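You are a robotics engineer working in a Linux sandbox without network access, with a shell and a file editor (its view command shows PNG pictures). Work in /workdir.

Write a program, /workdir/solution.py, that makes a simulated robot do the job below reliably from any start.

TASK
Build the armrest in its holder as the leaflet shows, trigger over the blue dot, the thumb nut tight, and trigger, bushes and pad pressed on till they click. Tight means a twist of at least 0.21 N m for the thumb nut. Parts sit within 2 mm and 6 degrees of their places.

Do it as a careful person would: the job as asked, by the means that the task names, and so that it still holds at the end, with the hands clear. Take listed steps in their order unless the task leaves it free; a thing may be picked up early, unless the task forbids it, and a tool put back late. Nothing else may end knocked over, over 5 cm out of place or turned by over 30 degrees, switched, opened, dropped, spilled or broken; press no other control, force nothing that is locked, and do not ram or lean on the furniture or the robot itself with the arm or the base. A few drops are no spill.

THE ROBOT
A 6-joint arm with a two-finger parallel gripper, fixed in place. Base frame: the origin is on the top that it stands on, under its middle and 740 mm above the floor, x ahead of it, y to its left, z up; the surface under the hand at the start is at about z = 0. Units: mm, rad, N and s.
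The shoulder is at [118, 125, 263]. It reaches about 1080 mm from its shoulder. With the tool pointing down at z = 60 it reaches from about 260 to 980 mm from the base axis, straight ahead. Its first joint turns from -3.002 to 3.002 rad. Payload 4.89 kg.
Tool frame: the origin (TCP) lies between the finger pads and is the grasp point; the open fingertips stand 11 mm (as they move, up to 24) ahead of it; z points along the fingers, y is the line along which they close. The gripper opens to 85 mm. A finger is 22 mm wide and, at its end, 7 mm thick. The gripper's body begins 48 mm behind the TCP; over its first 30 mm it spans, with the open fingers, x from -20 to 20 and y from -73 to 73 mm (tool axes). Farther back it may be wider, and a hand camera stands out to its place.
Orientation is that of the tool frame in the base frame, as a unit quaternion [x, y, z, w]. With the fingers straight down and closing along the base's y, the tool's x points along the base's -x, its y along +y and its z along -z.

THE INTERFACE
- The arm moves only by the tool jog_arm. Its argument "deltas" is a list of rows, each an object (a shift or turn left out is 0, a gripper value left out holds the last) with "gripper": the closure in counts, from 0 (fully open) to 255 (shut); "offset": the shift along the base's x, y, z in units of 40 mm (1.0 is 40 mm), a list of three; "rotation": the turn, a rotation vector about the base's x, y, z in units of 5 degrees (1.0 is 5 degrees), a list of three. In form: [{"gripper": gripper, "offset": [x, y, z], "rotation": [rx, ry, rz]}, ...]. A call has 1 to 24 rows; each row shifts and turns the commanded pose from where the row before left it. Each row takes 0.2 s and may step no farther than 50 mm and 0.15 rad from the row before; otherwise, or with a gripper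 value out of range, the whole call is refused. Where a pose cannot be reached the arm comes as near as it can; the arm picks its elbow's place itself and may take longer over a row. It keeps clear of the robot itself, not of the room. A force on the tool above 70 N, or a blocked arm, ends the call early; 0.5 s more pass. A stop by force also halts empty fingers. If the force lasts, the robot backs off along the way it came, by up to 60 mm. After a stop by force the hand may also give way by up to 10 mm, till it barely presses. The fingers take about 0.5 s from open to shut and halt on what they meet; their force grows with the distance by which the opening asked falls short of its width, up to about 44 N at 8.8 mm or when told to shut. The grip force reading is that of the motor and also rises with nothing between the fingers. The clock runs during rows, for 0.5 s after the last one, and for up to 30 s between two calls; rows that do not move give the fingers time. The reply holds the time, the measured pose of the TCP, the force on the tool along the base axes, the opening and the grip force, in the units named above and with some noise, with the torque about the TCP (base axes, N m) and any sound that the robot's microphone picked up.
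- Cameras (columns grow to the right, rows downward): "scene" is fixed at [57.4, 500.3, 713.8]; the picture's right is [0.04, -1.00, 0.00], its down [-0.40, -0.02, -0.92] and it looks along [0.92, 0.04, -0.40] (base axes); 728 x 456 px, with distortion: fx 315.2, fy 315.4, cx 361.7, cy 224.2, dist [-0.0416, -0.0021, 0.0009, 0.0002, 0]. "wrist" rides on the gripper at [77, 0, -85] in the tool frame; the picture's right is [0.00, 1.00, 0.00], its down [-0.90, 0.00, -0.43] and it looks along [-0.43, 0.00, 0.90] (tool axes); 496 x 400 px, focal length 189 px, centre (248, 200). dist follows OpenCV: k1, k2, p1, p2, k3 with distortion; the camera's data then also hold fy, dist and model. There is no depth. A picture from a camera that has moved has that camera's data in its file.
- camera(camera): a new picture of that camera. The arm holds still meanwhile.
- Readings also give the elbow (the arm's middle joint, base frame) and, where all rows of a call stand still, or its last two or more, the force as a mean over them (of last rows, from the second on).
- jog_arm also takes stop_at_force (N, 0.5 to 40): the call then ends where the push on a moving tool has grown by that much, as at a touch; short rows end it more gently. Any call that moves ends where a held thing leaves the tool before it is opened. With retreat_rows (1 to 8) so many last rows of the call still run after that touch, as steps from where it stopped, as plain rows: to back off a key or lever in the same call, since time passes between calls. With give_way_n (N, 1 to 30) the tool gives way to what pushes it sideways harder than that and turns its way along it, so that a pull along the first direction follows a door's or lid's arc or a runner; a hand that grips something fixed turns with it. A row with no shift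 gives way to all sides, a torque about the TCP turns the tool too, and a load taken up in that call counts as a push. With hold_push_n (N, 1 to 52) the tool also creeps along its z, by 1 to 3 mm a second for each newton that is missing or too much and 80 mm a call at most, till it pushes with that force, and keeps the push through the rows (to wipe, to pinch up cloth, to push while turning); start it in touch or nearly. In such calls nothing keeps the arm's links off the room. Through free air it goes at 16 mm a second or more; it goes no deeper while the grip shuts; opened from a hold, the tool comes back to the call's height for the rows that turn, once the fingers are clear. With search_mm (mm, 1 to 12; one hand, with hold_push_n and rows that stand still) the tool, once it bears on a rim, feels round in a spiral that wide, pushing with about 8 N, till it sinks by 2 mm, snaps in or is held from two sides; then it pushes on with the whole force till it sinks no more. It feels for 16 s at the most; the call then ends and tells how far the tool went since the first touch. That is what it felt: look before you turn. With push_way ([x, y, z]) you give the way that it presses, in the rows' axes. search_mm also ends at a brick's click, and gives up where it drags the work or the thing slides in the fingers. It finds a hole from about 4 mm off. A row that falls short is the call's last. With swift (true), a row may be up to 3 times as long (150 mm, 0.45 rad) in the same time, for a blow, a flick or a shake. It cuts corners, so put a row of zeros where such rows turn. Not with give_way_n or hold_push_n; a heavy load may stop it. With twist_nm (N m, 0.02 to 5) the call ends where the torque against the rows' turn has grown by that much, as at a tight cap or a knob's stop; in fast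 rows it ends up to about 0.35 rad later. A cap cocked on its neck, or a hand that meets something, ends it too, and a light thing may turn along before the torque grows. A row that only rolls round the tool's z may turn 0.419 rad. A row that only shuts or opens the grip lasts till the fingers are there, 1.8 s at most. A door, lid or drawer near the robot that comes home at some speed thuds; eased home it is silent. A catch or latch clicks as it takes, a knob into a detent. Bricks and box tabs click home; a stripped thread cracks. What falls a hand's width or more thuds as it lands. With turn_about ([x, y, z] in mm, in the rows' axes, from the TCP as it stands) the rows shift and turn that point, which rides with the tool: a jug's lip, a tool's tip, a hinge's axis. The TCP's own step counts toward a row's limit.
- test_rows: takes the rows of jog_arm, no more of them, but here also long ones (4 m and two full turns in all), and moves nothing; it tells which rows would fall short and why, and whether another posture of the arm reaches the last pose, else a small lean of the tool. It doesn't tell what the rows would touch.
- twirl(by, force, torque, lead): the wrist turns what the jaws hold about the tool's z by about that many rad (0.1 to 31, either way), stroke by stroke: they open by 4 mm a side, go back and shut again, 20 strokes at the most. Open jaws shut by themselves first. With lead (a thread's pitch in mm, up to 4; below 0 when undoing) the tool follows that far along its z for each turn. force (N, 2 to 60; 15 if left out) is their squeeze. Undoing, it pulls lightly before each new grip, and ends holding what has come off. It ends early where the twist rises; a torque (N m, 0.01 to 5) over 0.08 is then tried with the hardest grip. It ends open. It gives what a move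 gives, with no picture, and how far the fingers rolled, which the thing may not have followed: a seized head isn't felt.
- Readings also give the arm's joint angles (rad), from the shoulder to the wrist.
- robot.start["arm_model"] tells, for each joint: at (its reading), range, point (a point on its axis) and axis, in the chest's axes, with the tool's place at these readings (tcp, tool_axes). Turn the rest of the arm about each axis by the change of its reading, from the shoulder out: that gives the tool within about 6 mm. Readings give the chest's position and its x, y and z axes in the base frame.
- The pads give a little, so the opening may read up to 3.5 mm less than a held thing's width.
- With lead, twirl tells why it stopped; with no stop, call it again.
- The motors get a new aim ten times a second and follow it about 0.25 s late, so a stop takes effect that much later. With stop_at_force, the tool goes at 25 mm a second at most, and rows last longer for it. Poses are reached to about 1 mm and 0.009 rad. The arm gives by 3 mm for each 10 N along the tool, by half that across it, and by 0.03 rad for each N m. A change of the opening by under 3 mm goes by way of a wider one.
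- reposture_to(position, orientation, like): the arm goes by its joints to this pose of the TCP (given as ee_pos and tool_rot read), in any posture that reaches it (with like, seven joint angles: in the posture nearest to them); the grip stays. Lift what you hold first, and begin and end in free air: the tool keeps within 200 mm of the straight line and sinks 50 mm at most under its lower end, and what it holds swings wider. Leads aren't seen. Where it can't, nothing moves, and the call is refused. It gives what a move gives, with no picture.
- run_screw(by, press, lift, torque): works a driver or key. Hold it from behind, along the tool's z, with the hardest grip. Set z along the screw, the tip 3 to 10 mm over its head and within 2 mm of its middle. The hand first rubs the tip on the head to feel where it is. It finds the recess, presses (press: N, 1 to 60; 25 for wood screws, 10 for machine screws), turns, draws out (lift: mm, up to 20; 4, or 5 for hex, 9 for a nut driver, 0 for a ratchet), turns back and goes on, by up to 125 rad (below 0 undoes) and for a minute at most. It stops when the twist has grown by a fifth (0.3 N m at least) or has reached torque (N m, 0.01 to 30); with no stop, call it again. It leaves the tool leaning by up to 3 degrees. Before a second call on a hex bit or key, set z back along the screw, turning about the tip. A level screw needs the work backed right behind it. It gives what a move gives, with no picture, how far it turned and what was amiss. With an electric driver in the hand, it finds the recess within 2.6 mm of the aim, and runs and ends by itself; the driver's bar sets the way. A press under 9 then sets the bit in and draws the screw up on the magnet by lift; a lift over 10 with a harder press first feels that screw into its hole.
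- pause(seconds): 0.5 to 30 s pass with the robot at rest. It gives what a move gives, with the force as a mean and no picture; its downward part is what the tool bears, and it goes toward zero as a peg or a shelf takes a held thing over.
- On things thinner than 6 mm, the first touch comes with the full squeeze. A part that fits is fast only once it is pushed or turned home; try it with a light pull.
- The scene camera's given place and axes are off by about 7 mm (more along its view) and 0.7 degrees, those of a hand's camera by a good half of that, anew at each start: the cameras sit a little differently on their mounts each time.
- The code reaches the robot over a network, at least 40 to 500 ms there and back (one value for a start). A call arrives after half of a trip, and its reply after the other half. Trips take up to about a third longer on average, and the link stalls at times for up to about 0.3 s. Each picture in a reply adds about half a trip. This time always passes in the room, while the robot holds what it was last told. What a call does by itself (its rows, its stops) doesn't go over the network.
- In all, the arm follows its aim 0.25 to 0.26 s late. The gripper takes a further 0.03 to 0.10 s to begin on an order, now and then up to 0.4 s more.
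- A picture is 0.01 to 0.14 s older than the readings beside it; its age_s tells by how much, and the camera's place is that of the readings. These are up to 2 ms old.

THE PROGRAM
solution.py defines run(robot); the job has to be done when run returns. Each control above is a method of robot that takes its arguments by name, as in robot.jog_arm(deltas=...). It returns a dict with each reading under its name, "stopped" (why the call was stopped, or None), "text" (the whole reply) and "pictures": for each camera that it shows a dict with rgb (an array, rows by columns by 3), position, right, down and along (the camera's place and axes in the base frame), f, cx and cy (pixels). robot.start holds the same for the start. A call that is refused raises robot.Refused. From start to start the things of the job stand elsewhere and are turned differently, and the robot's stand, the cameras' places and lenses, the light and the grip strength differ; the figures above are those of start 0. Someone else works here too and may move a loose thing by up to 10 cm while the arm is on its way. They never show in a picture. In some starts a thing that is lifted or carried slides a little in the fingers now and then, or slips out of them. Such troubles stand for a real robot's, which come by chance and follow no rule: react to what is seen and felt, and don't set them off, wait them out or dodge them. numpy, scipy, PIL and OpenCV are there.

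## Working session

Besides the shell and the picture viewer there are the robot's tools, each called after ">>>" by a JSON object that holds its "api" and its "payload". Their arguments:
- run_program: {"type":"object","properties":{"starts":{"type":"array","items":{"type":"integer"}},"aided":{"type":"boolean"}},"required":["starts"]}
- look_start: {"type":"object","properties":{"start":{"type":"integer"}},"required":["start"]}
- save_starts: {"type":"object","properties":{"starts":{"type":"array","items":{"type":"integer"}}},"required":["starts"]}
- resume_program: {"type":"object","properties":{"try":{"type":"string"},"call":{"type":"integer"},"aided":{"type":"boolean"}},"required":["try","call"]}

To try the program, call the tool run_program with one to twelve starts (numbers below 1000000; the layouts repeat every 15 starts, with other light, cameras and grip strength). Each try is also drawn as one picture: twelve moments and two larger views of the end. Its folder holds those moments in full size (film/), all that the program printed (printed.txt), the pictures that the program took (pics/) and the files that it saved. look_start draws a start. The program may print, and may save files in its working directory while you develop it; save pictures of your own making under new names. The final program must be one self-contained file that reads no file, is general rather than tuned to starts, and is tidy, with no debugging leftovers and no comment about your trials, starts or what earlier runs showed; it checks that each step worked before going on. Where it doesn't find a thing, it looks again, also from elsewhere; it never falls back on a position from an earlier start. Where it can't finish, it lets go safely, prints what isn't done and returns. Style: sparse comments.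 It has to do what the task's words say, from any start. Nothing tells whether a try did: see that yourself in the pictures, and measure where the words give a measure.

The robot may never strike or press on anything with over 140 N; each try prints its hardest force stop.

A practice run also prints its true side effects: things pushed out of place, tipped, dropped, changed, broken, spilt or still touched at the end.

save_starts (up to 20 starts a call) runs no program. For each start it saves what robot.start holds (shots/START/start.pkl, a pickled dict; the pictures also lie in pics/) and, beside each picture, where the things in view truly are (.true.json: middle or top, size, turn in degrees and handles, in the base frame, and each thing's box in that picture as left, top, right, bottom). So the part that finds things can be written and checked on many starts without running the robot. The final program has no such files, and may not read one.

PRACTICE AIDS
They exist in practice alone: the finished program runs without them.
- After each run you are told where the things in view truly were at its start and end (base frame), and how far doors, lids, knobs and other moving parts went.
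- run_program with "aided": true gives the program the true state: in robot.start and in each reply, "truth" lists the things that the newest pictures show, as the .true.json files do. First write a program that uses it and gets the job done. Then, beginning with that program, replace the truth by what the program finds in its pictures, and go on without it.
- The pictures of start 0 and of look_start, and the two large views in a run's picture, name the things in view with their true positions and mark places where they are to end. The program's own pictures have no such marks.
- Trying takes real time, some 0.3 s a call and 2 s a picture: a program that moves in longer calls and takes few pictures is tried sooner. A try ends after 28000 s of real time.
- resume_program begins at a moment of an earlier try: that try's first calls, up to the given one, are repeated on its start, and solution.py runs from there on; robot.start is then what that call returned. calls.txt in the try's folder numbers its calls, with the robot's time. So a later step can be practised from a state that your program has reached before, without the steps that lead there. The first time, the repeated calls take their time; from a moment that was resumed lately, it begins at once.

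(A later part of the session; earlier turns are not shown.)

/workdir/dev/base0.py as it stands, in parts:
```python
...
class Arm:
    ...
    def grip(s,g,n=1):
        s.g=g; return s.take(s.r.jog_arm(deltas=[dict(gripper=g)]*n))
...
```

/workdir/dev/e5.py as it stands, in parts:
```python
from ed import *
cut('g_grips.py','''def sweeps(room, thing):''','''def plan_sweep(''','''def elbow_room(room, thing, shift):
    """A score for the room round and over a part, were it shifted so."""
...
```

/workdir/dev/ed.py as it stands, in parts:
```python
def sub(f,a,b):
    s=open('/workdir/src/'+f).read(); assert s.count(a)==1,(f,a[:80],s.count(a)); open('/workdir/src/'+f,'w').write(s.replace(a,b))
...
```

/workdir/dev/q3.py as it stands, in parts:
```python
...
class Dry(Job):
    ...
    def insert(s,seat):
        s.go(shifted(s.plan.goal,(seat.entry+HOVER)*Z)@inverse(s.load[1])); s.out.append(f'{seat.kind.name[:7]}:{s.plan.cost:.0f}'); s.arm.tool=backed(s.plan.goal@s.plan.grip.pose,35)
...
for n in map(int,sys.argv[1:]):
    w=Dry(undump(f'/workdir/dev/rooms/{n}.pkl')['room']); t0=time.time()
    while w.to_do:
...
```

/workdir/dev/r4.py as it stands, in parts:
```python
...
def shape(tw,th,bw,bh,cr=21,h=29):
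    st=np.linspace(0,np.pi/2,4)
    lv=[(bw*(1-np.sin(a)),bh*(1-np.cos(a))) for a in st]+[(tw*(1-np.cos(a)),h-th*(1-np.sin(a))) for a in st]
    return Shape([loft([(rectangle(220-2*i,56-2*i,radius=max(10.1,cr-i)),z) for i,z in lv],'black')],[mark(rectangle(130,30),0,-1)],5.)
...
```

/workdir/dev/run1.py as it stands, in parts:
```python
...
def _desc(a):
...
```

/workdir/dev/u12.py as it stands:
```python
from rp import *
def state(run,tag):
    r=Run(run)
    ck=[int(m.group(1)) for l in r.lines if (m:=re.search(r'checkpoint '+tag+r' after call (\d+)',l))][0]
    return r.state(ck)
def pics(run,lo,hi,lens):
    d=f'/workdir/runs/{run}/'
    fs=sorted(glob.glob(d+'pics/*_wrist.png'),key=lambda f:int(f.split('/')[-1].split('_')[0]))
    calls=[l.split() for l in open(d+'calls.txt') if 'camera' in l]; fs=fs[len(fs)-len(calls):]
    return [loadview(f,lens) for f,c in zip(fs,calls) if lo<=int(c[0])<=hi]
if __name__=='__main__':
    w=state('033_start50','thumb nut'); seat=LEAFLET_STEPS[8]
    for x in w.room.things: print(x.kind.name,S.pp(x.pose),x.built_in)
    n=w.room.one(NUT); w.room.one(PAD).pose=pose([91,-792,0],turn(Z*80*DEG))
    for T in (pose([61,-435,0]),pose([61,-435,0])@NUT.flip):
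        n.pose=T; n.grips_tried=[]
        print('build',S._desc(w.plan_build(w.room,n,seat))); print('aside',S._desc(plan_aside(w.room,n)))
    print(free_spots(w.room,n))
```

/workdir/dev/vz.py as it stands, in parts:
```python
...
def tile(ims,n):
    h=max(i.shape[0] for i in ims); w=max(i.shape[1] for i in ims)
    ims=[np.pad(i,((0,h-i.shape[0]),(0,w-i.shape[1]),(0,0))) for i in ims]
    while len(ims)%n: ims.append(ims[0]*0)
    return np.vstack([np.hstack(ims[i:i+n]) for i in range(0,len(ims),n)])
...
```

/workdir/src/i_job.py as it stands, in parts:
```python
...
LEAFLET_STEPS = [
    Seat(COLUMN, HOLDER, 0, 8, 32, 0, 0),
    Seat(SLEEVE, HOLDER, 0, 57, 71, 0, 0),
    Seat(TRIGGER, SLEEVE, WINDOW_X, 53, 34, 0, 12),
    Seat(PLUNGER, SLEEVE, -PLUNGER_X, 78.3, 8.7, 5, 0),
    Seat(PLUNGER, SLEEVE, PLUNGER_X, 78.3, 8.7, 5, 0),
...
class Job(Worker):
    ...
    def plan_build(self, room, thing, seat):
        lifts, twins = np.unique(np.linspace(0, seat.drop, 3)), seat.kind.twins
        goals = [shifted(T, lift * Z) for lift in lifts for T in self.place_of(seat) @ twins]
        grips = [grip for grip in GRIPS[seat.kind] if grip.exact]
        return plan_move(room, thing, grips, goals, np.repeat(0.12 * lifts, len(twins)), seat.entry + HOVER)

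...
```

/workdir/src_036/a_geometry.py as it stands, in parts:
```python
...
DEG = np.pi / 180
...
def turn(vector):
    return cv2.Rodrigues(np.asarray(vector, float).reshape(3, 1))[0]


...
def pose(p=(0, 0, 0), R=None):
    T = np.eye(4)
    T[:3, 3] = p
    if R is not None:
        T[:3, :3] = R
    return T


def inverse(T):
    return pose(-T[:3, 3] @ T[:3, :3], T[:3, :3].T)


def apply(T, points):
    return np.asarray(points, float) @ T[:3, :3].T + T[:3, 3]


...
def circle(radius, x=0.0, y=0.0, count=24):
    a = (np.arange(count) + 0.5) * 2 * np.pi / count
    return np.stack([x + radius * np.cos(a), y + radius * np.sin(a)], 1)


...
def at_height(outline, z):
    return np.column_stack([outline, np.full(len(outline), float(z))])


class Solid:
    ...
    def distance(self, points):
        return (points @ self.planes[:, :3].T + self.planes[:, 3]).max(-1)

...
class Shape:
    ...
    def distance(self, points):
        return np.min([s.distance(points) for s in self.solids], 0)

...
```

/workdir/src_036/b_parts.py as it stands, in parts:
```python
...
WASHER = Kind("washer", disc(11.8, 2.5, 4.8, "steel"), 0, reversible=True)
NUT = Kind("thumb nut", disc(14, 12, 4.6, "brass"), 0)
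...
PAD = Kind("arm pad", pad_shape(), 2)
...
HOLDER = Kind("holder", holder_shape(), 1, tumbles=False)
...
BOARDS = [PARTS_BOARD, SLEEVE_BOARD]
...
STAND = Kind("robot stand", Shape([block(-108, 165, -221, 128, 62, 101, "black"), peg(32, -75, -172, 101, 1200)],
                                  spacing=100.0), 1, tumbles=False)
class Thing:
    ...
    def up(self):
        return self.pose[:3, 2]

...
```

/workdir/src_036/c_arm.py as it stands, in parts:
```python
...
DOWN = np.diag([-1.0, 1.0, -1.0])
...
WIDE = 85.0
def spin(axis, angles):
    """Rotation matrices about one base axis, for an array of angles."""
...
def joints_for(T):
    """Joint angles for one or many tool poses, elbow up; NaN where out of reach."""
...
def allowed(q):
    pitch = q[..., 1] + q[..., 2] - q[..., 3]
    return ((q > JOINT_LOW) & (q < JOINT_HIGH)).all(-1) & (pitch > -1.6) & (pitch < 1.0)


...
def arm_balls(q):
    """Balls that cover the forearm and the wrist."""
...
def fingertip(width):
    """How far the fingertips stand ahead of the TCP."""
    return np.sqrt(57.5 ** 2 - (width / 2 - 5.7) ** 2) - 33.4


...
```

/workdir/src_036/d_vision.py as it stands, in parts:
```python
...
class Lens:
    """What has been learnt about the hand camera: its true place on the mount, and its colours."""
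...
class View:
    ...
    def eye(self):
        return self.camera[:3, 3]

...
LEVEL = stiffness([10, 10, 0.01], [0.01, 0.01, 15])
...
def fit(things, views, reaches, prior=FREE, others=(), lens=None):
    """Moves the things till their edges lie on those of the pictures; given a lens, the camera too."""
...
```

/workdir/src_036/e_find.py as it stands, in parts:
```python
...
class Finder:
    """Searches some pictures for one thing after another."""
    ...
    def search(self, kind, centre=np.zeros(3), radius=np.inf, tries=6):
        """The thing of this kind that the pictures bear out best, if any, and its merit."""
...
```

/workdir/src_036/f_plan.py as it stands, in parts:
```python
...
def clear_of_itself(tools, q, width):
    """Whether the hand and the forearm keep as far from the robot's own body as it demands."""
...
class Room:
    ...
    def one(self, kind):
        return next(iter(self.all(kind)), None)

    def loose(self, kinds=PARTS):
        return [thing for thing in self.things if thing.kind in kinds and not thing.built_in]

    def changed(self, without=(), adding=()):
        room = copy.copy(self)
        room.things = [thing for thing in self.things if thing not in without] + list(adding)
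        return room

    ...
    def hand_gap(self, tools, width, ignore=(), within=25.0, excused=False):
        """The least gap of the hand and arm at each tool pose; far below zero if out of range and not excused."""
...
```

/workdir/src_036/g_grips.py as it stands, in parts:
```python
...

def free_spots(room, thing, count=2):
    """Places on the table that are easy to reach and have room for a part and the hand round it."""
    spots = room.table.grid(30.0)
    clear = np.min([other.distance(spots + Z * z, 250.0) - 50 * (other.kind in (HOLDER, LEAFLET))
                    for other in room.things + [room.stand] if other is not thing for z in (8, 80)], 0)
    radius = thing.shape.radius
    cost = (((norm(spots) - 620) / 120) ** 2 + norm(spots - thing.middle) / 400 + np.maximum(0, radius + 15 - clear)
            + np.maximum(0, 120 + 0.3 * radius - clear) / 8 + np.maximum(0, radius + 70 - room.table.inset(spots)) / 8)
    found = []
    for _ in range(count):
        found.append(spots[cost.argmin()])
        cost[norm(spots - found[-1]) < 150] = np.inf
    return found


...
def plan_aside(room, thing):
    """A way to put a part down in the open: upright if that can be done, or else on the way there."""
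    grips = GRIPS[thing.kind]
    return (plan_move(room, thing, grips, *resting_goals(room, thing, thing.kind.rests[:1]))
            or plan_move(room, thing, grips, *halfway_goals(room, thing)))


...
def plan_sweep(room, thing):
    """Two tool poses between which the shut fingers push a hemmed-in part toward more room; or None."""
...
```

View /workdir/v/a.png

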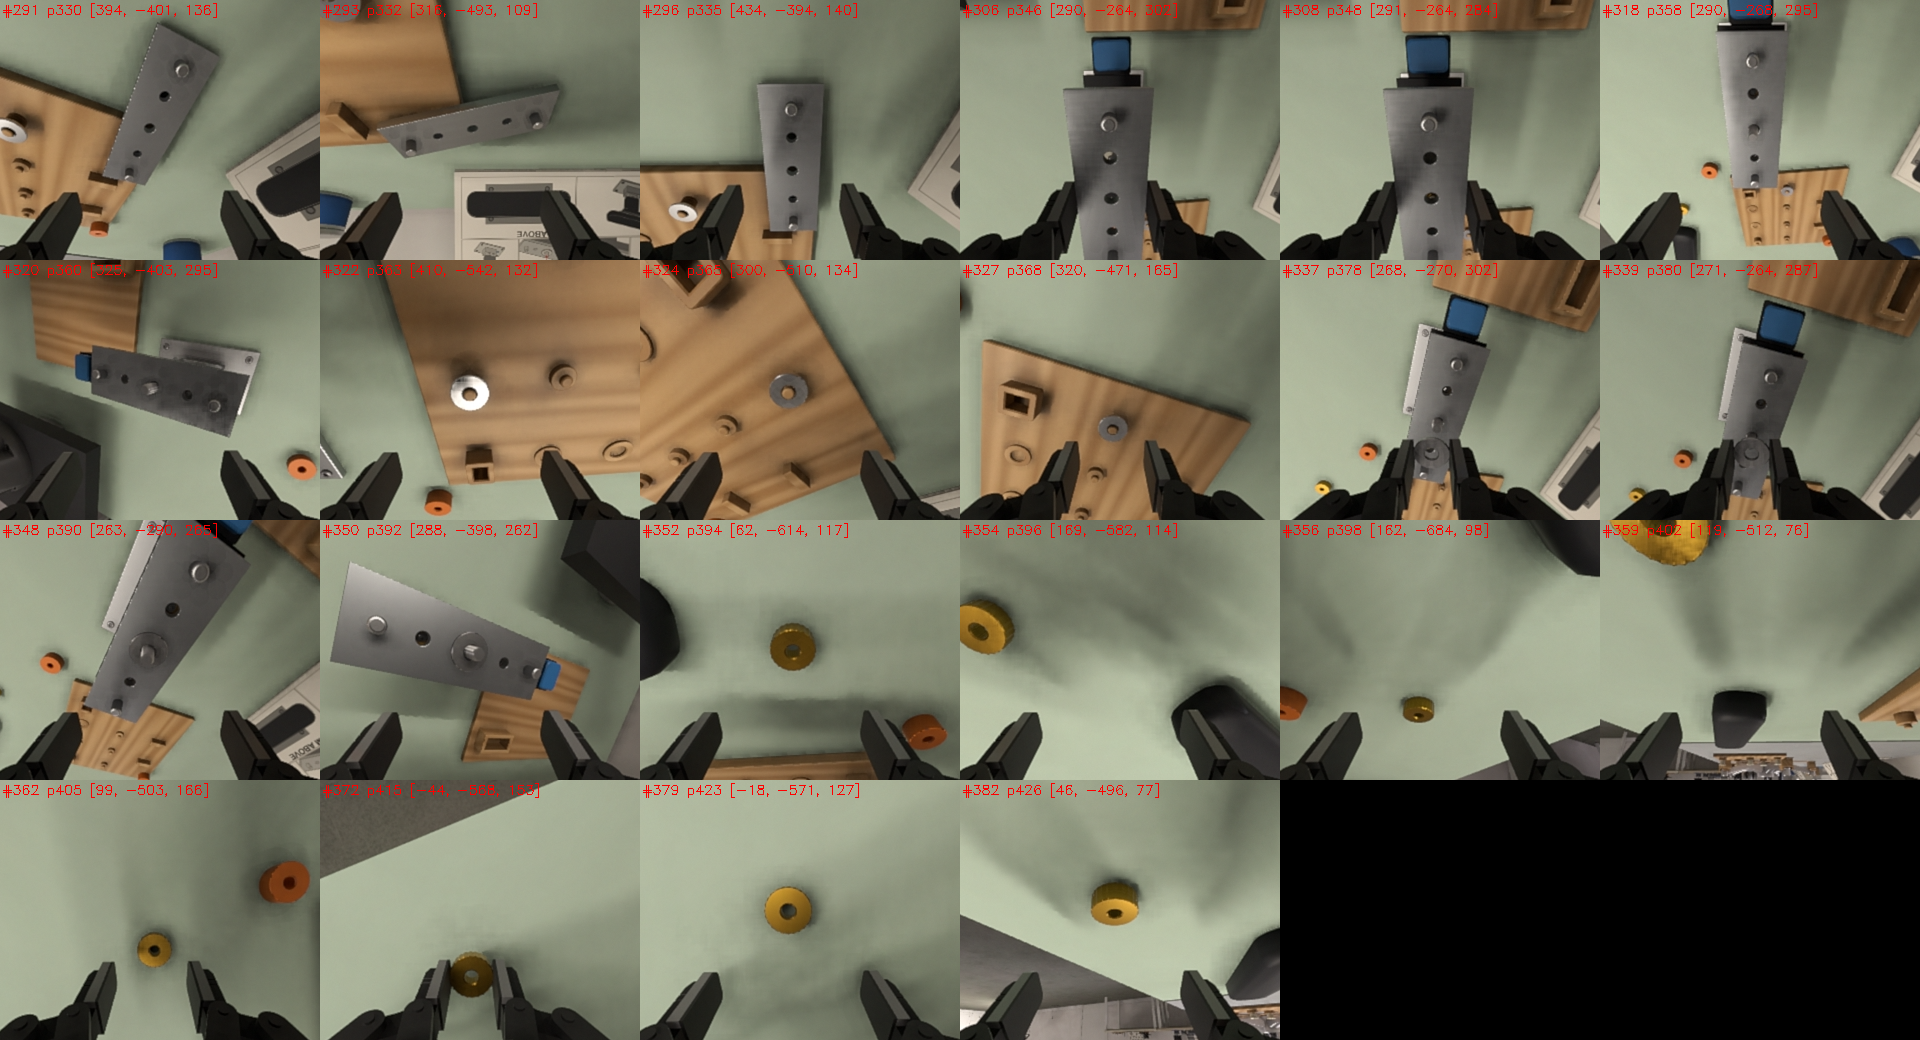

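```bash
cd /workdir/dev; cat > /tmp/e4.py <<'EOF'
import sys; sys.path.insert(0,'/workdir/dev')
from ed import *
sub('g_grips.py','''def free_spots(room, thing, count=2):
    """Places on the table that are easy to reach and have room for a part and the hand round it."""
''','''def out_of_reach(room, spots):
    """Whether the hand cannot point straight down at each spot, or just beside it, even on a bare table."""
    around = np.concatenate([spots + step for step in at_height(circle(30, count=4), 40)])
    tools = np.tile(np.eye(4), (len(around), 1, 1))
    tools[:, :3, :3], tools[:, :3, 3] = spin(2, np.arctan2(around[:, 1], around[:, 0])) @ DOWN, around
    return (room.changed(without=room.things).hand_gap(tools, WIDE, within=2.0) < 0).reshape(4, -1).any(0)


def free_spots(room, thing, count=2):
    """Places on the table that are easy to reach and have room for a part and the hand round it.
    For a part that has been moved often, chance has a say."""
''')
sub('g_grips.py','''    found = []
    for _ in range(count):
        found.append(spots[cost.argmin()])
''','''    cost += max(0, thing.moves - 4) * np.random.default_rng().random(len(spots))
    best = np.argsort(cost)[:300]
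    spots, cost, found = spots[best], cost[best] + 12 * out_of_reach(room, spots[best]), []
    for _ in range(count):
        found.append(spots[cost.argmin()])
''')
EOF
python3 /tmp/e4.py; ./mkd.sh; cat > u13.py <<'EOF'
from u12 import *
import time
w=state('033_start50','thumb nut'); room=w.room
T=pose([61,-435,26],turn(Z*-1.4)@DOWN)[None]; q=joints_for(T)
print('allowed',allowed(q),'pole gap',(STAND.shape.solids[1].distance(arm_balls(q)[0][0])-arm_balls(q)[1]).min(),'itself',clear_of_itself(T,q,40.))
xs=np.arange(-60,700,30); ys=np.arange(-900,-100,40)
for y in ys: print(y,''.join('#' if b else '.' for b in out_of_reach(room,np.array([[x,y,0.] for x in xs]))))
n=room.one(NUT); room.one(PAD).pose=pose([91,-792,0],turn(Z*80*DEG)); n.pose=pose([61,-435,0])
t0=time.time(); print(free_spots(room,n),time.time()-t0)
p=plan_aside(room,n); print(S._desc(p)); n.pose=p.goal; print(S._desc(w.plan_build(room,n,LEAFLET_STEPS[8])))
EOF
python3 u13.py; sed -n 1,60p q3.py
```

```text
allowed [ True] pole gap -21.212586156129156 itself [False]
-900 ##.....###################
-860 .............#############
-820 .................#########
-780 ...................#######
-740 .....................#####
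-700 .......................###
-660 ###......................#
-620 #####.....................
-580 ######....................
-540 ######....................
-500 #######...................
-460 #######...................
-420 #######...................
-380 ########..................
-340 ############..............
-300 ############..............
-260 ############..............
-220 ############..............
-180 #############.............
-140 ##############............
[array([490.00006104, 225.99987793,   0.        ]), array([ -49.99993896, -704.00012207,    0.        ])] 0.07753396034240723
Plan(c3.5 w28 pt[0, 0, 6] tcp[11.1, 0.0, 26.3] lean15/15 open46.0/46.0 goal[490.0, 226.0, 0.3] up[-0.0, -0.0]+ yaw20.0)
Plan(c0.0 w28 pt[0, 0, 6] tcp[0.0, 0.0, 26.0] lean0/0 open46.0/46.0 goal[289.8, -339.6, 156.67] up[-0.0, 0.3]+ yaw-75.1)
# dry run of the planning logic
import sys,time; sys.path.insert(0,'/workdir')
import solution as S
from solution import *
S.log=lambda *a:None
class FA:
    reply={"clock":0.0}
    def __init__(s): s.tool=pose([550,0,300],DOWN); s.width=85.; s.catch=None; s.counts=0; s.stopped=None
    place=property(lambda s:s.tool[:3,3])
    def relax(s): pass
    def open_to(s,w): s.width=w
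    def move(s,T,**k): s.tool=T
    def shift(s,d,**k): s.tool=shifted(s.tool,d)
class Dry(Job):
    def __init__(s,room): s.room=room; s.to_do=list(LEAFLET_STEPS); s.dot_seen=True; s.lost_at={}; s.arm=FA(); s.load=None; s.out=[]; s.done=[]; s.disturbed=False; s.goes=collections.Counter()
    def go(s,goal):
        if plan_path(s.room,s.arm.tool,goal,s.arm.width,s.load) is None: s.out.append('NOPATH')
        s.arm.tool=goal
    def study(s,t):
        s.arm.width=85.
        v=plan_views(s.room,s.arm.tool,t.middle,115+.6*t.shape.radius,2)
        if len(v)<2: s.out.append('NOVIEW')
        for T in v: s.go(T)
        return [1]
    def take(s,t,plan,views):
        t.pose=plan.start; s.go(backed(t.pose@plan.grip.pose,35)); s.arm.tool=shifted(t.pose@plan.grip.pose,25*Z); s.arm.width=plan.grip.width; s.load=t,inverse(plan.grip.pose); s.plan=plan
    def put_down(s,goal):
        t=s.load[0]; s.go(shifted(goal,HOVER*Z)@inverse(s.load[1])); t.pose=goal; t.pose=tipped_over(t) if t.kind in SLABS and t.up[2]>.2 else shifted(t.pose,-Z*t.corners[:,2].min()); t.moves+=1; s.out.append(f'aside({t.kind.name} c{s.plan.cost:.0f} {goal[:3,3].round()})'); s.load=None; s.arm.tool=backed(goal@s.plan.grip.pose,35)
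    def insert(s,seat):
        s.go(shifted(s.plan.goal,(seat.entry+HOVER)*Z)@inverse(s.load[1])); s.out.append(f'{seat.kind.name[:7]}:{s.plan.cost:.0f}'); s.arm.tool=backed(s.plan.goal@s.plan.grip.pose,35)
    def press_home(s,*a): s.load=None; return True
    def lift(s): pass
    def comes_free(s,h): return True
    def let_go(s): s.load=None
    def tighten(s,*a): s.load=None; return True
    def sits(s,t,seat): t.pose=s.place_of(seat); return True
    def recover(s): s.load=None; raise Setback('stuck')
    def push(s,t,e):
        if e is None: return False
        s.arm.width=0.; s.go(shifted(e[0],20*Z)); d=e[1][:3,3]-e[0][:3,3]; s.arm.tool=shifted(e[1],45*Z)
        s.out.append(f'push({t.kind.name} {d.round()} lean{np.degrees(np.arccos(-e[0][2,2])):.0f})'); t.pose=shifted(t.pose,d*.8); return True
for n in map(int,sys.argv[1:]):
    w=Dry(undump(f'/workdir/dev/rooms/{n}.pkl')['room']); t0=time.time()
    while w.to_do:
        try: S._do(w,w.to_do[0])
        except Setback as e:
            w.out.append(f'FAIL {e}'); t=w.room.loose([w.to_do[0].kind])[0]; t.pose=w.place_of(w.to_do[0]); t.built_in=True; w.to_do.pop(0)
    print(n%15,f'{time.time()-t0:.0f}s',' '.join(w.out),flush=True)
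```

```bash
cd /workdir/dev; cat > u14.py <<'EOF'
from u12 import *
def case():
    w=state('033_start94','washer'); room=w.room; lens=Lens()
    V=pics('036_start124',3,45,lens)
    fit([room.one(HOLDER)]+room.loose(BOARDS),V,(10,8,6,4,3,2,2),LEVEL,room.things,lens)
    V=pics('036_start124',575,606,lens); V=[v for v in V if v.eye[2]>90][:8]
    ws=room.one(WASHER); t,m=Finder(V,room,[ws]).search(WASHER,np.array([782,-342,6.]),30); ws.pose=t.pose; ws.grips_tried=[]
    room.one(NUT).pose=pose([856,-390,0])
    return w,ws,m
if __name__=='__main__':
    w,ws,m=case(); room=w.room; print(ws.middle,ws.up,np.degrees(np.arccos(abs(ws.up[2]))),m, 'holder frame',apply(inverse(room.one(HOLDER).pose),ws.middle))
    for k in range(6):
        p=w.plan_build(room,ws,LEAFLET_STEPS[7]); a=p or plan_aside(room,ws); print('build' if p else 'aside',S._desc(a))
        if not a: break
        T=a.start@a.grip.pose; tip=apply(T,[0,0,fingertip(24)]); print('    tip in washer frame',apply(inverse(a.start),tip).round(1),'gap',room.hand_gap(T[None],24.,[ws]))
        ws.grips_tried.append(a.grip)
    for k in range(3):
        p=plan_sweep(room,ws); H=inverse(room.one(HOLDER).pose)
        print(p and [apply(H@x,[0,0,fingertip(0)]).round(1) for x in p], p and p[0][:3,2].round(2))
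EOF
python3 u14.py
```

```text
[ 778.23211428 -340.43953605    5.80634326] [0.29207234 0.26240331 0.91969465] 23.118517256967635 0.9017833227028893 holder frame [-18.75470416  49.79692477   5.81833622]
build Plan(c5.4 w24 pt[0.0, 0.0, 1.25] tcp[0.0, 0.0, 26.5] lean23/0 open42.0/42.0 goal[757.74, -388.39, 154.99] up[-0.3, 0.1]+ yaw-45.4)
    tip in washer frame [ 0.  -0.   2.7] gap [0.98647361]
build Plan(c8.0 w24 pt[0.0, 0.0, 1.25] tcp[-5.5, 0.0, 26.5] lean23/0 open42.0/42.0 goal[757.74, -388.39, 154.99] up[-0.3, 0.1]+ yaw-45.4)
    tip in washer frame [-5.5  0.   2.7] gap [0.66143339]
build Plan(c9.4 w24 pt[0.0, 0.0, 1.25] tcp[0.0, 0.0, 26.5] lean23/0 open42.0/42.0 goal[757.74, -388.39, 154.99] up[-0.3, 0.1]+ yaw-45.4)
    tip in washer frame [ 0.  -0.   2.7] gap [0.98647361]
build Plan(c11.2 w24 pt[0.0, 0.0, 1.25] tcp[5.5, 0.0, 26.5] lean23/0 open42.0/42.0 goal[757.74, -388.39, 154.99] up[-0.3, 0.1]+ yaw-45.4)
    tip in washer frame [5.5 0.  2.8] gap [1.29780889]
build Plan(c13.0 w24 pt[0.0, 0.0, 1.25] tcp[-0.7, 0.0, 24.9] lean38/15 open42.0/42.0 goal[757.74, -388.39, 157.99] up[-0.3, 0.1]+ yaw-45.4)
    tip in washer frame [5.5 0.  2. ] gap [1.35829698]
build Plan(c15.0 w24 pt[0.0, 0.0, 1.25] tcp[-5.5, 0.0, 26.5] lean23/0 open42.0/42.0 goal[757.74, -388.39, 154.99] up[-0.3, 0.1]+ yaw-45.4)
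    tip in washer frame [-5.5  0.   2.7] gap [0.66143339]
[array([ 5.2, 41.1, 11.4]), array([-70.9,  68.8,  11.4])] [-0.3  -0.3  -0.91]
[array([ 7.4, 47. , 10.3]), array([-68.7,  74.7,  10.3])] [-0.3  -0.3  -0.91]
[array([ 7.4, 47. , 10.3]), array([-68.7,  74.7,  10.3])] [-0.3  -0.3  -0.91]
```

```bash
cd /workdir; ls; wc -l src/*.py; cat dev/mk.sh dev/mkd.sh
```

```text
dev
pics
runs
shots
solution.py
src
src_026
src_027
src_029
src_031
src_032
src_033
src_034
src_036
start0
v
   193 src/a_geometry.py
   198 src/b_parts.py
   226 src/c_arm.py
   259 src/d_vision.py
   478 src/e_find.py
   258 src/f_plan.py
   334 src/g_grips.py
   418 src/h_worker.py
   313 src/i_job.py
  2677 total
#!/bin/bash
# usage: mk.sh [extra dev files]  -> solution.py
cd /workdir; cat src/[a-y]_*.py "$@" > solution.py
#!/bin/bash
# dev build; optional: RUNPREFIX CALL to resume
cd /workdir; dev/mk.sh dev/harness.py dev/run1.py
if [ -n "$1" ]; then d=$(ls -d /workdir/runs/$1* | tail -1); echo "_RESUME='$d/ck_$2.pkl'" >> solution.py; fi
python3 -c "import solution"
```

```bash
cd /workdir; cat src/i_job.py
```

```text
# ---------------------------------------------------------------- the job

# Where a part goes on its base; the height over its seat at which it meets its hole or pin; the height
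# from which it may be left to drop; the force that presses it home, if it clicks.
Seat = collections.namedtuple("Seat", "kind base x z entry drop press")
LEAFLET_STEPS = [
    Seat(COLUMN, HOLDER, 0, 8, 32, 0, 0),
    Seat(SLEEVE, HOLDER, 0, 57, 71, 0, 0),
    Seat(TRIGGER, SLEEVE, WINDOW_X, 53, 34, 0, 12),
    Seat(PLUNGER, SLEEVE, -PLUNGER_X, 78.3, 8.7, 5, 0),
    Seat(PLUNGER, SLEEVE, PLUNGER_X, 78.3, 8.7, 5, 0),
    Seat(RING, SLEEVE, 0, 87, 25, 8, 0),
    Seat(PLATE, SLEEVE, 0, 91, 21, 3, 0),
    Seat(WASHER, SLEEVE, 0, 98, 14, 6, 0),
    Seat(NUT, SLEEVE, 0, 100.3, 11.7, 0, 0),
    Seat(BUSH, PLATE, -PIN_X, 7, 11, 0, 20),
    Seat(BUSH, PLATE, PIN_X, 7, 11, 0, 20),
    Seat(PAD, PLATE, 0, 7.3, 15.7, 0, 25),
]
THREAD_LENGTH, THREAD_LEAD, TIGHT = 6.4, 1.25, 0.3
TIME_LIMIT = 4500.0
WOBBLE = stiffness([1.5, 1.5, 0.2], [0.4, 0.4, 1.5])


class Job(Worker):
    def __init__(self, robot):
        super().__init__(robot)
        self.to_do, self.done = list(LEAFLET_STEPS), []
        self.goes = collections.Counter()
        self.dot_seen = self.disturbed = False

    def place_of(self, seat):
        """The pose of a part in its seat; as it will be, if its base is not built in yet."""
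        base = self.room.one(seat.base)
        if seat.base is HOLDER or base and base.built_in:
            return base.pose @ pose([seat.x, 0, seat.z])
        return self.place_of(next(s for s in LEAFLET_STEPS if s.kind is seat.base)) @ pose([seat.x, 0, seat.z])

    def find_dot(self, views):
        """Turns the holder's x toward the blue dot, if the pictures show it."""
        holder = self.room.one(HOLDER)
        blue = Evidence("blue", views, [np.zeros_like(view.green) for view in views])
        spot = at_height(circle(4, DOT_X, count=8), HOLDER_PLATE_TOP)
        ways = [holder.pose, holder.pose @ HALF_TURN]
        scores = [blue.at(apply(T, spot)).mean() for T in ways]
        covered = any(thing.distance(apply(T, spot)).min() < 10 for thing in self.room.loose([TRIGGER]) for T in ways)
        if abs(scores[0] - scores[1]) > 0.3 and not covered:
            holder.pose, self.dot_seen = ways[np.argmax(scores)], True

    def gets_shut_in(self, thing):
        """Whether the armrest, by the time that it needs this part, stands over it or bars the way to it."""
        room, kinds = self.room, [seat.kind for seat in self.to_do]
        away = norm((thing.middle - SHOULDER)[:2])
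        if thing.distance(room.one(HOLDER).middle[None], 300.0)[0] > 220 and away < 810:
            return False
        earlier = self.to_do[:kinds.index(thing.kind)]
        ghosts = [Thing(seat.kind, self.place_of(seat)) for seat in earlier]
        later = room.changed(without=room.loose([seat.kind for seat in earlier]), adding=ghosts)
        above = np.concatenate([apply(thing.pose, SKINS[thing.kind]) + Z * z for z in range(10, 170, 12)])
        if any(ghost.distance(above).min() < 8 for ghost in ghosts):
            return True
        then, now = plan_aside(later, thing), plan_aside(room, thing)
        return then is None or now is not None and then.cost > now.cost + 2.5 or away > 950 and then.cost > 6

    def clear_site(self):
        """Sets aside the parts that would be hard to get at later on."""
        room, middle = self.room, self.room.one(HOLDER).middle
        kinds = {seat.kind for seat in self.to_do} - {self.to_do[0].kind}
        for thing in sorted(room.loose(kinds), key=lambda thing: norm(thing.middle - middle)):
            for _ in range(5):
                wanted = thing in room.things and thing.moves < 2 and self.gets_shut_in(thing)
                if not (wanted and self.set_aside(thing)):
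                    break

    def plan_build(self, room, thing, seat):
        lifts, twins = np.unique(np.linspace(0, seat.drop, 3)), seat.kind.twins
        goals = [shifted(T, lift * Z) for lift in lifts for T in self.place_of(seat) @ twins]
        grips = [grip for grip in GRIPS[seat.kind] if grip.exact]
        return plan_move(room, thing, grips, goals, np.repeat(0.12 * lifts, len(twins)), seat.entry + HOVER)

    def follow(self, base, views):
        """The armrest has some play in its holder: refits the base, and moves what is built with it."""
        room, before = self.room, base.pose
        if base.kind is not HOLDER:
            fit([base], views, (4, 3, 2), WOBBLE, room.things)
            if edge_support(base, views, room.things) < 0.35:
                base.pose = before
            for thing in room.things:
                if thing.built_in and thing is not base:
                    thing.pose = base.pose @ inverse(before) @ thing.pose

    def height(self, seat):
        """How far the held part is over its seat."""
        self.check_grip()
        return self.load[0].middle[2] - apply(self.place_of(seat), seat.kind.shape.middle)[2]

    def feel_in(self, seat, target):
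        """Lowers the held part to this height over its seat, feeling for the hole if it meets a rim.
        The hand goes as low as if the part had not slid, since a slide may be misjudged."""
        arm, down = self.arm, [0, 0, -1]
        stop = THREAD_LENGTH * (seat.kind is NUT)
        enough = min(stop + seat.drop + 2.5, seat.entry - 2.5)
        for push in (8, 14, None):
            slid = max(0, apply(arm.tool @ self.gripped, seat.kind.shape.middle)[2] - self.load[0].middle[2])
            arm.shift(-Z * (self.height(seat) + slid - (target or stop / 2 - 2)), step=4, stop_at_force=4)
            self.touched = True
            if enough < self.height(seat) < seat.entry - 3:
                self.check_load()
            if self.height(seat) < enough:
                return True
            if self.height(seat) > seat.entry + 3 or push is None:
                return False
            arm.rest(2, hold_push_n=max(push, seat.press), search_mm=3, push_way=down)
            if self.height(seat) < enough:
                return True
            arm.relax()

    def insert(self, seat):
        arm, base = self.arm, self.room.one(seat.base)
        relative = inverse(self.place_of(seat)) @ self.plan.goal
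        target = round((apply(relative, seat.kind.shape.middle) - seat.kind.shape.middle)[2], 1)

        def over(height):
            return shifted(self.place_of(seat) @ relative, (height - target) * Z)

        for _ in range(3):
            self.follow(base, [self.carry(over(seat.entry + HOVER))])
            arm.move(over(seat.entry + 9) @ inverse(self.load[1]), step=10, rest=1)
            self.follow(base, [self.check_load()])
            if self.holds_at(over(seat.entry + 9)):
                arm.settle(over(seat.entry + 5) @ inverse(self.load[1]))
                if self.feel_in(seat, target):
                    return
            arm.relax()
            arm.shift(Z * (seat.entry + HOVER - self.height(seat)), step=10)
        raise Setback(f"the {seat.kind.name} does not go into its place")

    def turn_back(self, seat):
        """A part that does not catch may be the wrong way up. It is drawn off, to be turned over."""
        self.arm.relax()
        if seat.kind in TWO_FACED and self.comes_free(seat.entry + HOVER - self.height(seat)):
            thing, held = self.load
            self.gripped = held @ thing.kind.flip
            self.load = thing, self.gripped
            raise Setback(f"the {seat.kind.name} does not catch")

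    def press_home(self, seat):
        """Presses the held part on, harder each time, till it has clicked."""
        arm = self.arm
        for share in (1, 1.5, 2):
            if not arm.catch:
                arm.rest(5, hold_push_n=min(50, share * seat.press), push_way=[0, 0, -1])
        if not arm.catch:
            self.turn_back(seat)
        self.let_go()
        return arm.catch == "fast"

    def tighten(self, seat):
        """Runs the held nut down its thread till it takes the full twist."""
        arm = self.arm
        if self.height(seat) < 0.65 * THREAD_LENGTH:
            self.turn_back(seat)
        self.load = None
        arm.relax()
        for _ in range(4):
            arm.twirl(by=18, force=15, torque=TIGHT, lead=THREAD_LEAD)
            if arm.stopped:
                break
        tight = "rose to the torque" in (arm.stopped or "")
        arm.shift(35 * Z, step=12)
        return tight

    def is_at(self, thing, wanted, above=0.0):
        """Whether a part has this pose, or stands no more than so much straight above it."""
        kind = thing.kind
        off = thing.middle - apply(wanted, kind.shape.middle)
        askew = min(norm(turn_of((inverse(wanted) @ thing.pose @ twin)[:3, :3])) for twin in kind.twins)
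        if kind.symmetry == 0:
            askew = min(angle_between(thing.up, side * wanted[:3, 2]) for side in (1, -1)[:1 + kind.reversible])
        slack = 2.5 if kind is PAD else 1.8
        return norm(off[:2]) < 2.5 and -slack < off[2] < above + slack and askew < 5 * DEG

    def sits(self, thing, seat):
        """Looks whether a part is in its seat, and not on the rim or half way in."""
        room = self.room
        thing.pose = self.place_of(seat)
        views = self.look_at(thing)
        self.follow(room.one(seat.base), views)
        wanted, fitted = self.place_of(seat), []
        for share in (0, 0.5, 1):
            thing.pose = shifted(wanted, share * seat.entry * Z)
            fit([thing], views, (4, 3, 2), stiffness([3, 3, 3], [1.5, 1.5, 5]), room.things)
            fitted.append(thing.pose)
        likeliest(thing, fitted, views, room.things)
        right_way_up = thing.kind is not PLUNGER or ball_vote(thing, views, room.things) > -0.3
        return self.is_at(thing, wanted) and edge_support(thing, views, room.things) > 0.35 and right_way_up

    def fasten(self, seat):
        """Finishes a step with the part in its place, lets go, and tells whether the part felt fast."""
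        if seat.kind is NUT:
            return self.tighten(seat)
        if seat.press:
            return self.press_home(seat)
        self.let_go()
        return True

    def try_step(self, seat):
        """One go at a step of the leaflet. It may only bring the part nearer."""
        room, holder, kind = self.room, self.room.one(HOLDER), seat.kind
        for lost in list(self.lost_at):
            self.seek(lost)
        if kind is SLEEVE and not self.dot_seen:
            self.find_dot(self.look_at(holder, 4))
            if not self.dot_seen:
                self.set_aside(min(room.loose(), key=lambda thing: norm(thing.middle - holder.middle)))
                return
        if kind in (COLUMN, SLEEVE, PLATE):
            self.clear_site()
        place = self.place_of(seat)
        thing = min(room.loose([kind]) or [self.seek(kind)], key=lambda thing: norm(thing.middle - place[:3, 3]))
        if self.disturbed and self.done and self.undone(thing, seat):
            return
        views = self.study(thing)
        started = self.is_at(thing, place, THREAD_LENGTH if kind is NUT else 0)
        done = started and kind is not NUT and (self.arm.catch == "fast" or not seat.press)
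        if not done:
            plan = self.plan_build(room, thing, seat)
            if plan is None:
                if not (thing.moves and self.clear_way(thing, place[:3, 3], lambda r: self.plan_build(r, thing, seat))
                        or self.set_aside(thing, views)):
                    raise Setback(f"the hand cannot get at the {kind.name}")
                return
            self.take(thing, plan, views)
            self.disturbed, self.arm.catch = True, None
            if not started:
                self.lift()
                self.insert(seat)
            elif seat.press and self.comes_free(25.0):
                self.arm.catch = None
                self.insert(seat)
            elif seat.press:
                self.arm.catch = self.arm.catch or "fast"
            fast = self.fasten(seat)
            done = self.sits(thing, seat) and fast
        if done:
            thing.built_in, self.disturbed = True, False
            self.done.append((thing, self.to_do.pop(0)))

    def undone(self, thing, seat):
        """After a failed go at a step, looks whether that has moved the loose-fitting part before it."""
        last, before = self.done[-1]
        if before.press or before.kind is NUT or norm(thing.middle - self.place_of(seat)[:3, 3]) < 100:
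            return False
        self.disturbed = False
        if not (self.sits(last, before) or self.sits(last, before)):
            last.built_in = False
            self.to_do.insert(0, self.done.pop()[1])
        return not last.built_in

    def recover(self):
        """Frees the hand after a setback: what it holds is put down in the open, or else where it is."""
        arm, room = self.arm, self.room
        arm.relax()
        if self.load:
            thing, held = self.load
            grip = copy.copy(self.plan.grip)
            grip.pose = inverse(held)
            try:
                goals, extra = resting_goals(room, thing, stances_of(thing.kind))
                costs = reach_costs(thing.kind, [grip], goals)[:, 0] + extra - 10 * goals[:, 2, 2]
                costs = crowding_costs(room, thing, grip, goals, costs, 25.0)[0]
                self.put_down(goals[costs.argmin()])
            except Setback:
                if self.load:
                    arm.shift(-Z * arm.place[2], step=5, stop_at_force=4)
                    self.let_go()

    def build(self):
        self.find_dot(self.survey())
        while self.to_do:
            self.do_step(self.to_do[0])

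    def do_step(self, seat):
        """Tries a step till it is done, or till an earlier one has to be done again."""
        trouble, troubles = f"the {seat.kind.name} does not sit right", []
        self.arm.catch = None
        while self.to_do[:1] == [seat]:
            self.goes[seat] += 1
            if self.goes[seat] > 30 or troubles.count(trouble) > (3 if self.lost_at else 7):
                raise Setback(trouble)
            if self.arm.reply["clock"] > TIME_LIMIT:
                raise Setback("the job takes too long")
            try:
                self.try_step(seat)
            except (Setback, ValueError) as setback:
                trouble = str(setback)
                print(f"Setback: {trouble}.")
                troubles.append(trouble)
                self.recover()


def run(robot):
    job = Job(robot)
    try:
        job.build()
        print("The armrest is built.")
    except Exception as trouble:
        print(f"Stopped: {trouble}. Not built in:", ", ".join(seat.kind.name for seat in job.to_do))
    with contextlib.suppress(Setback):
        job.recover()
        job.rise(300)
```

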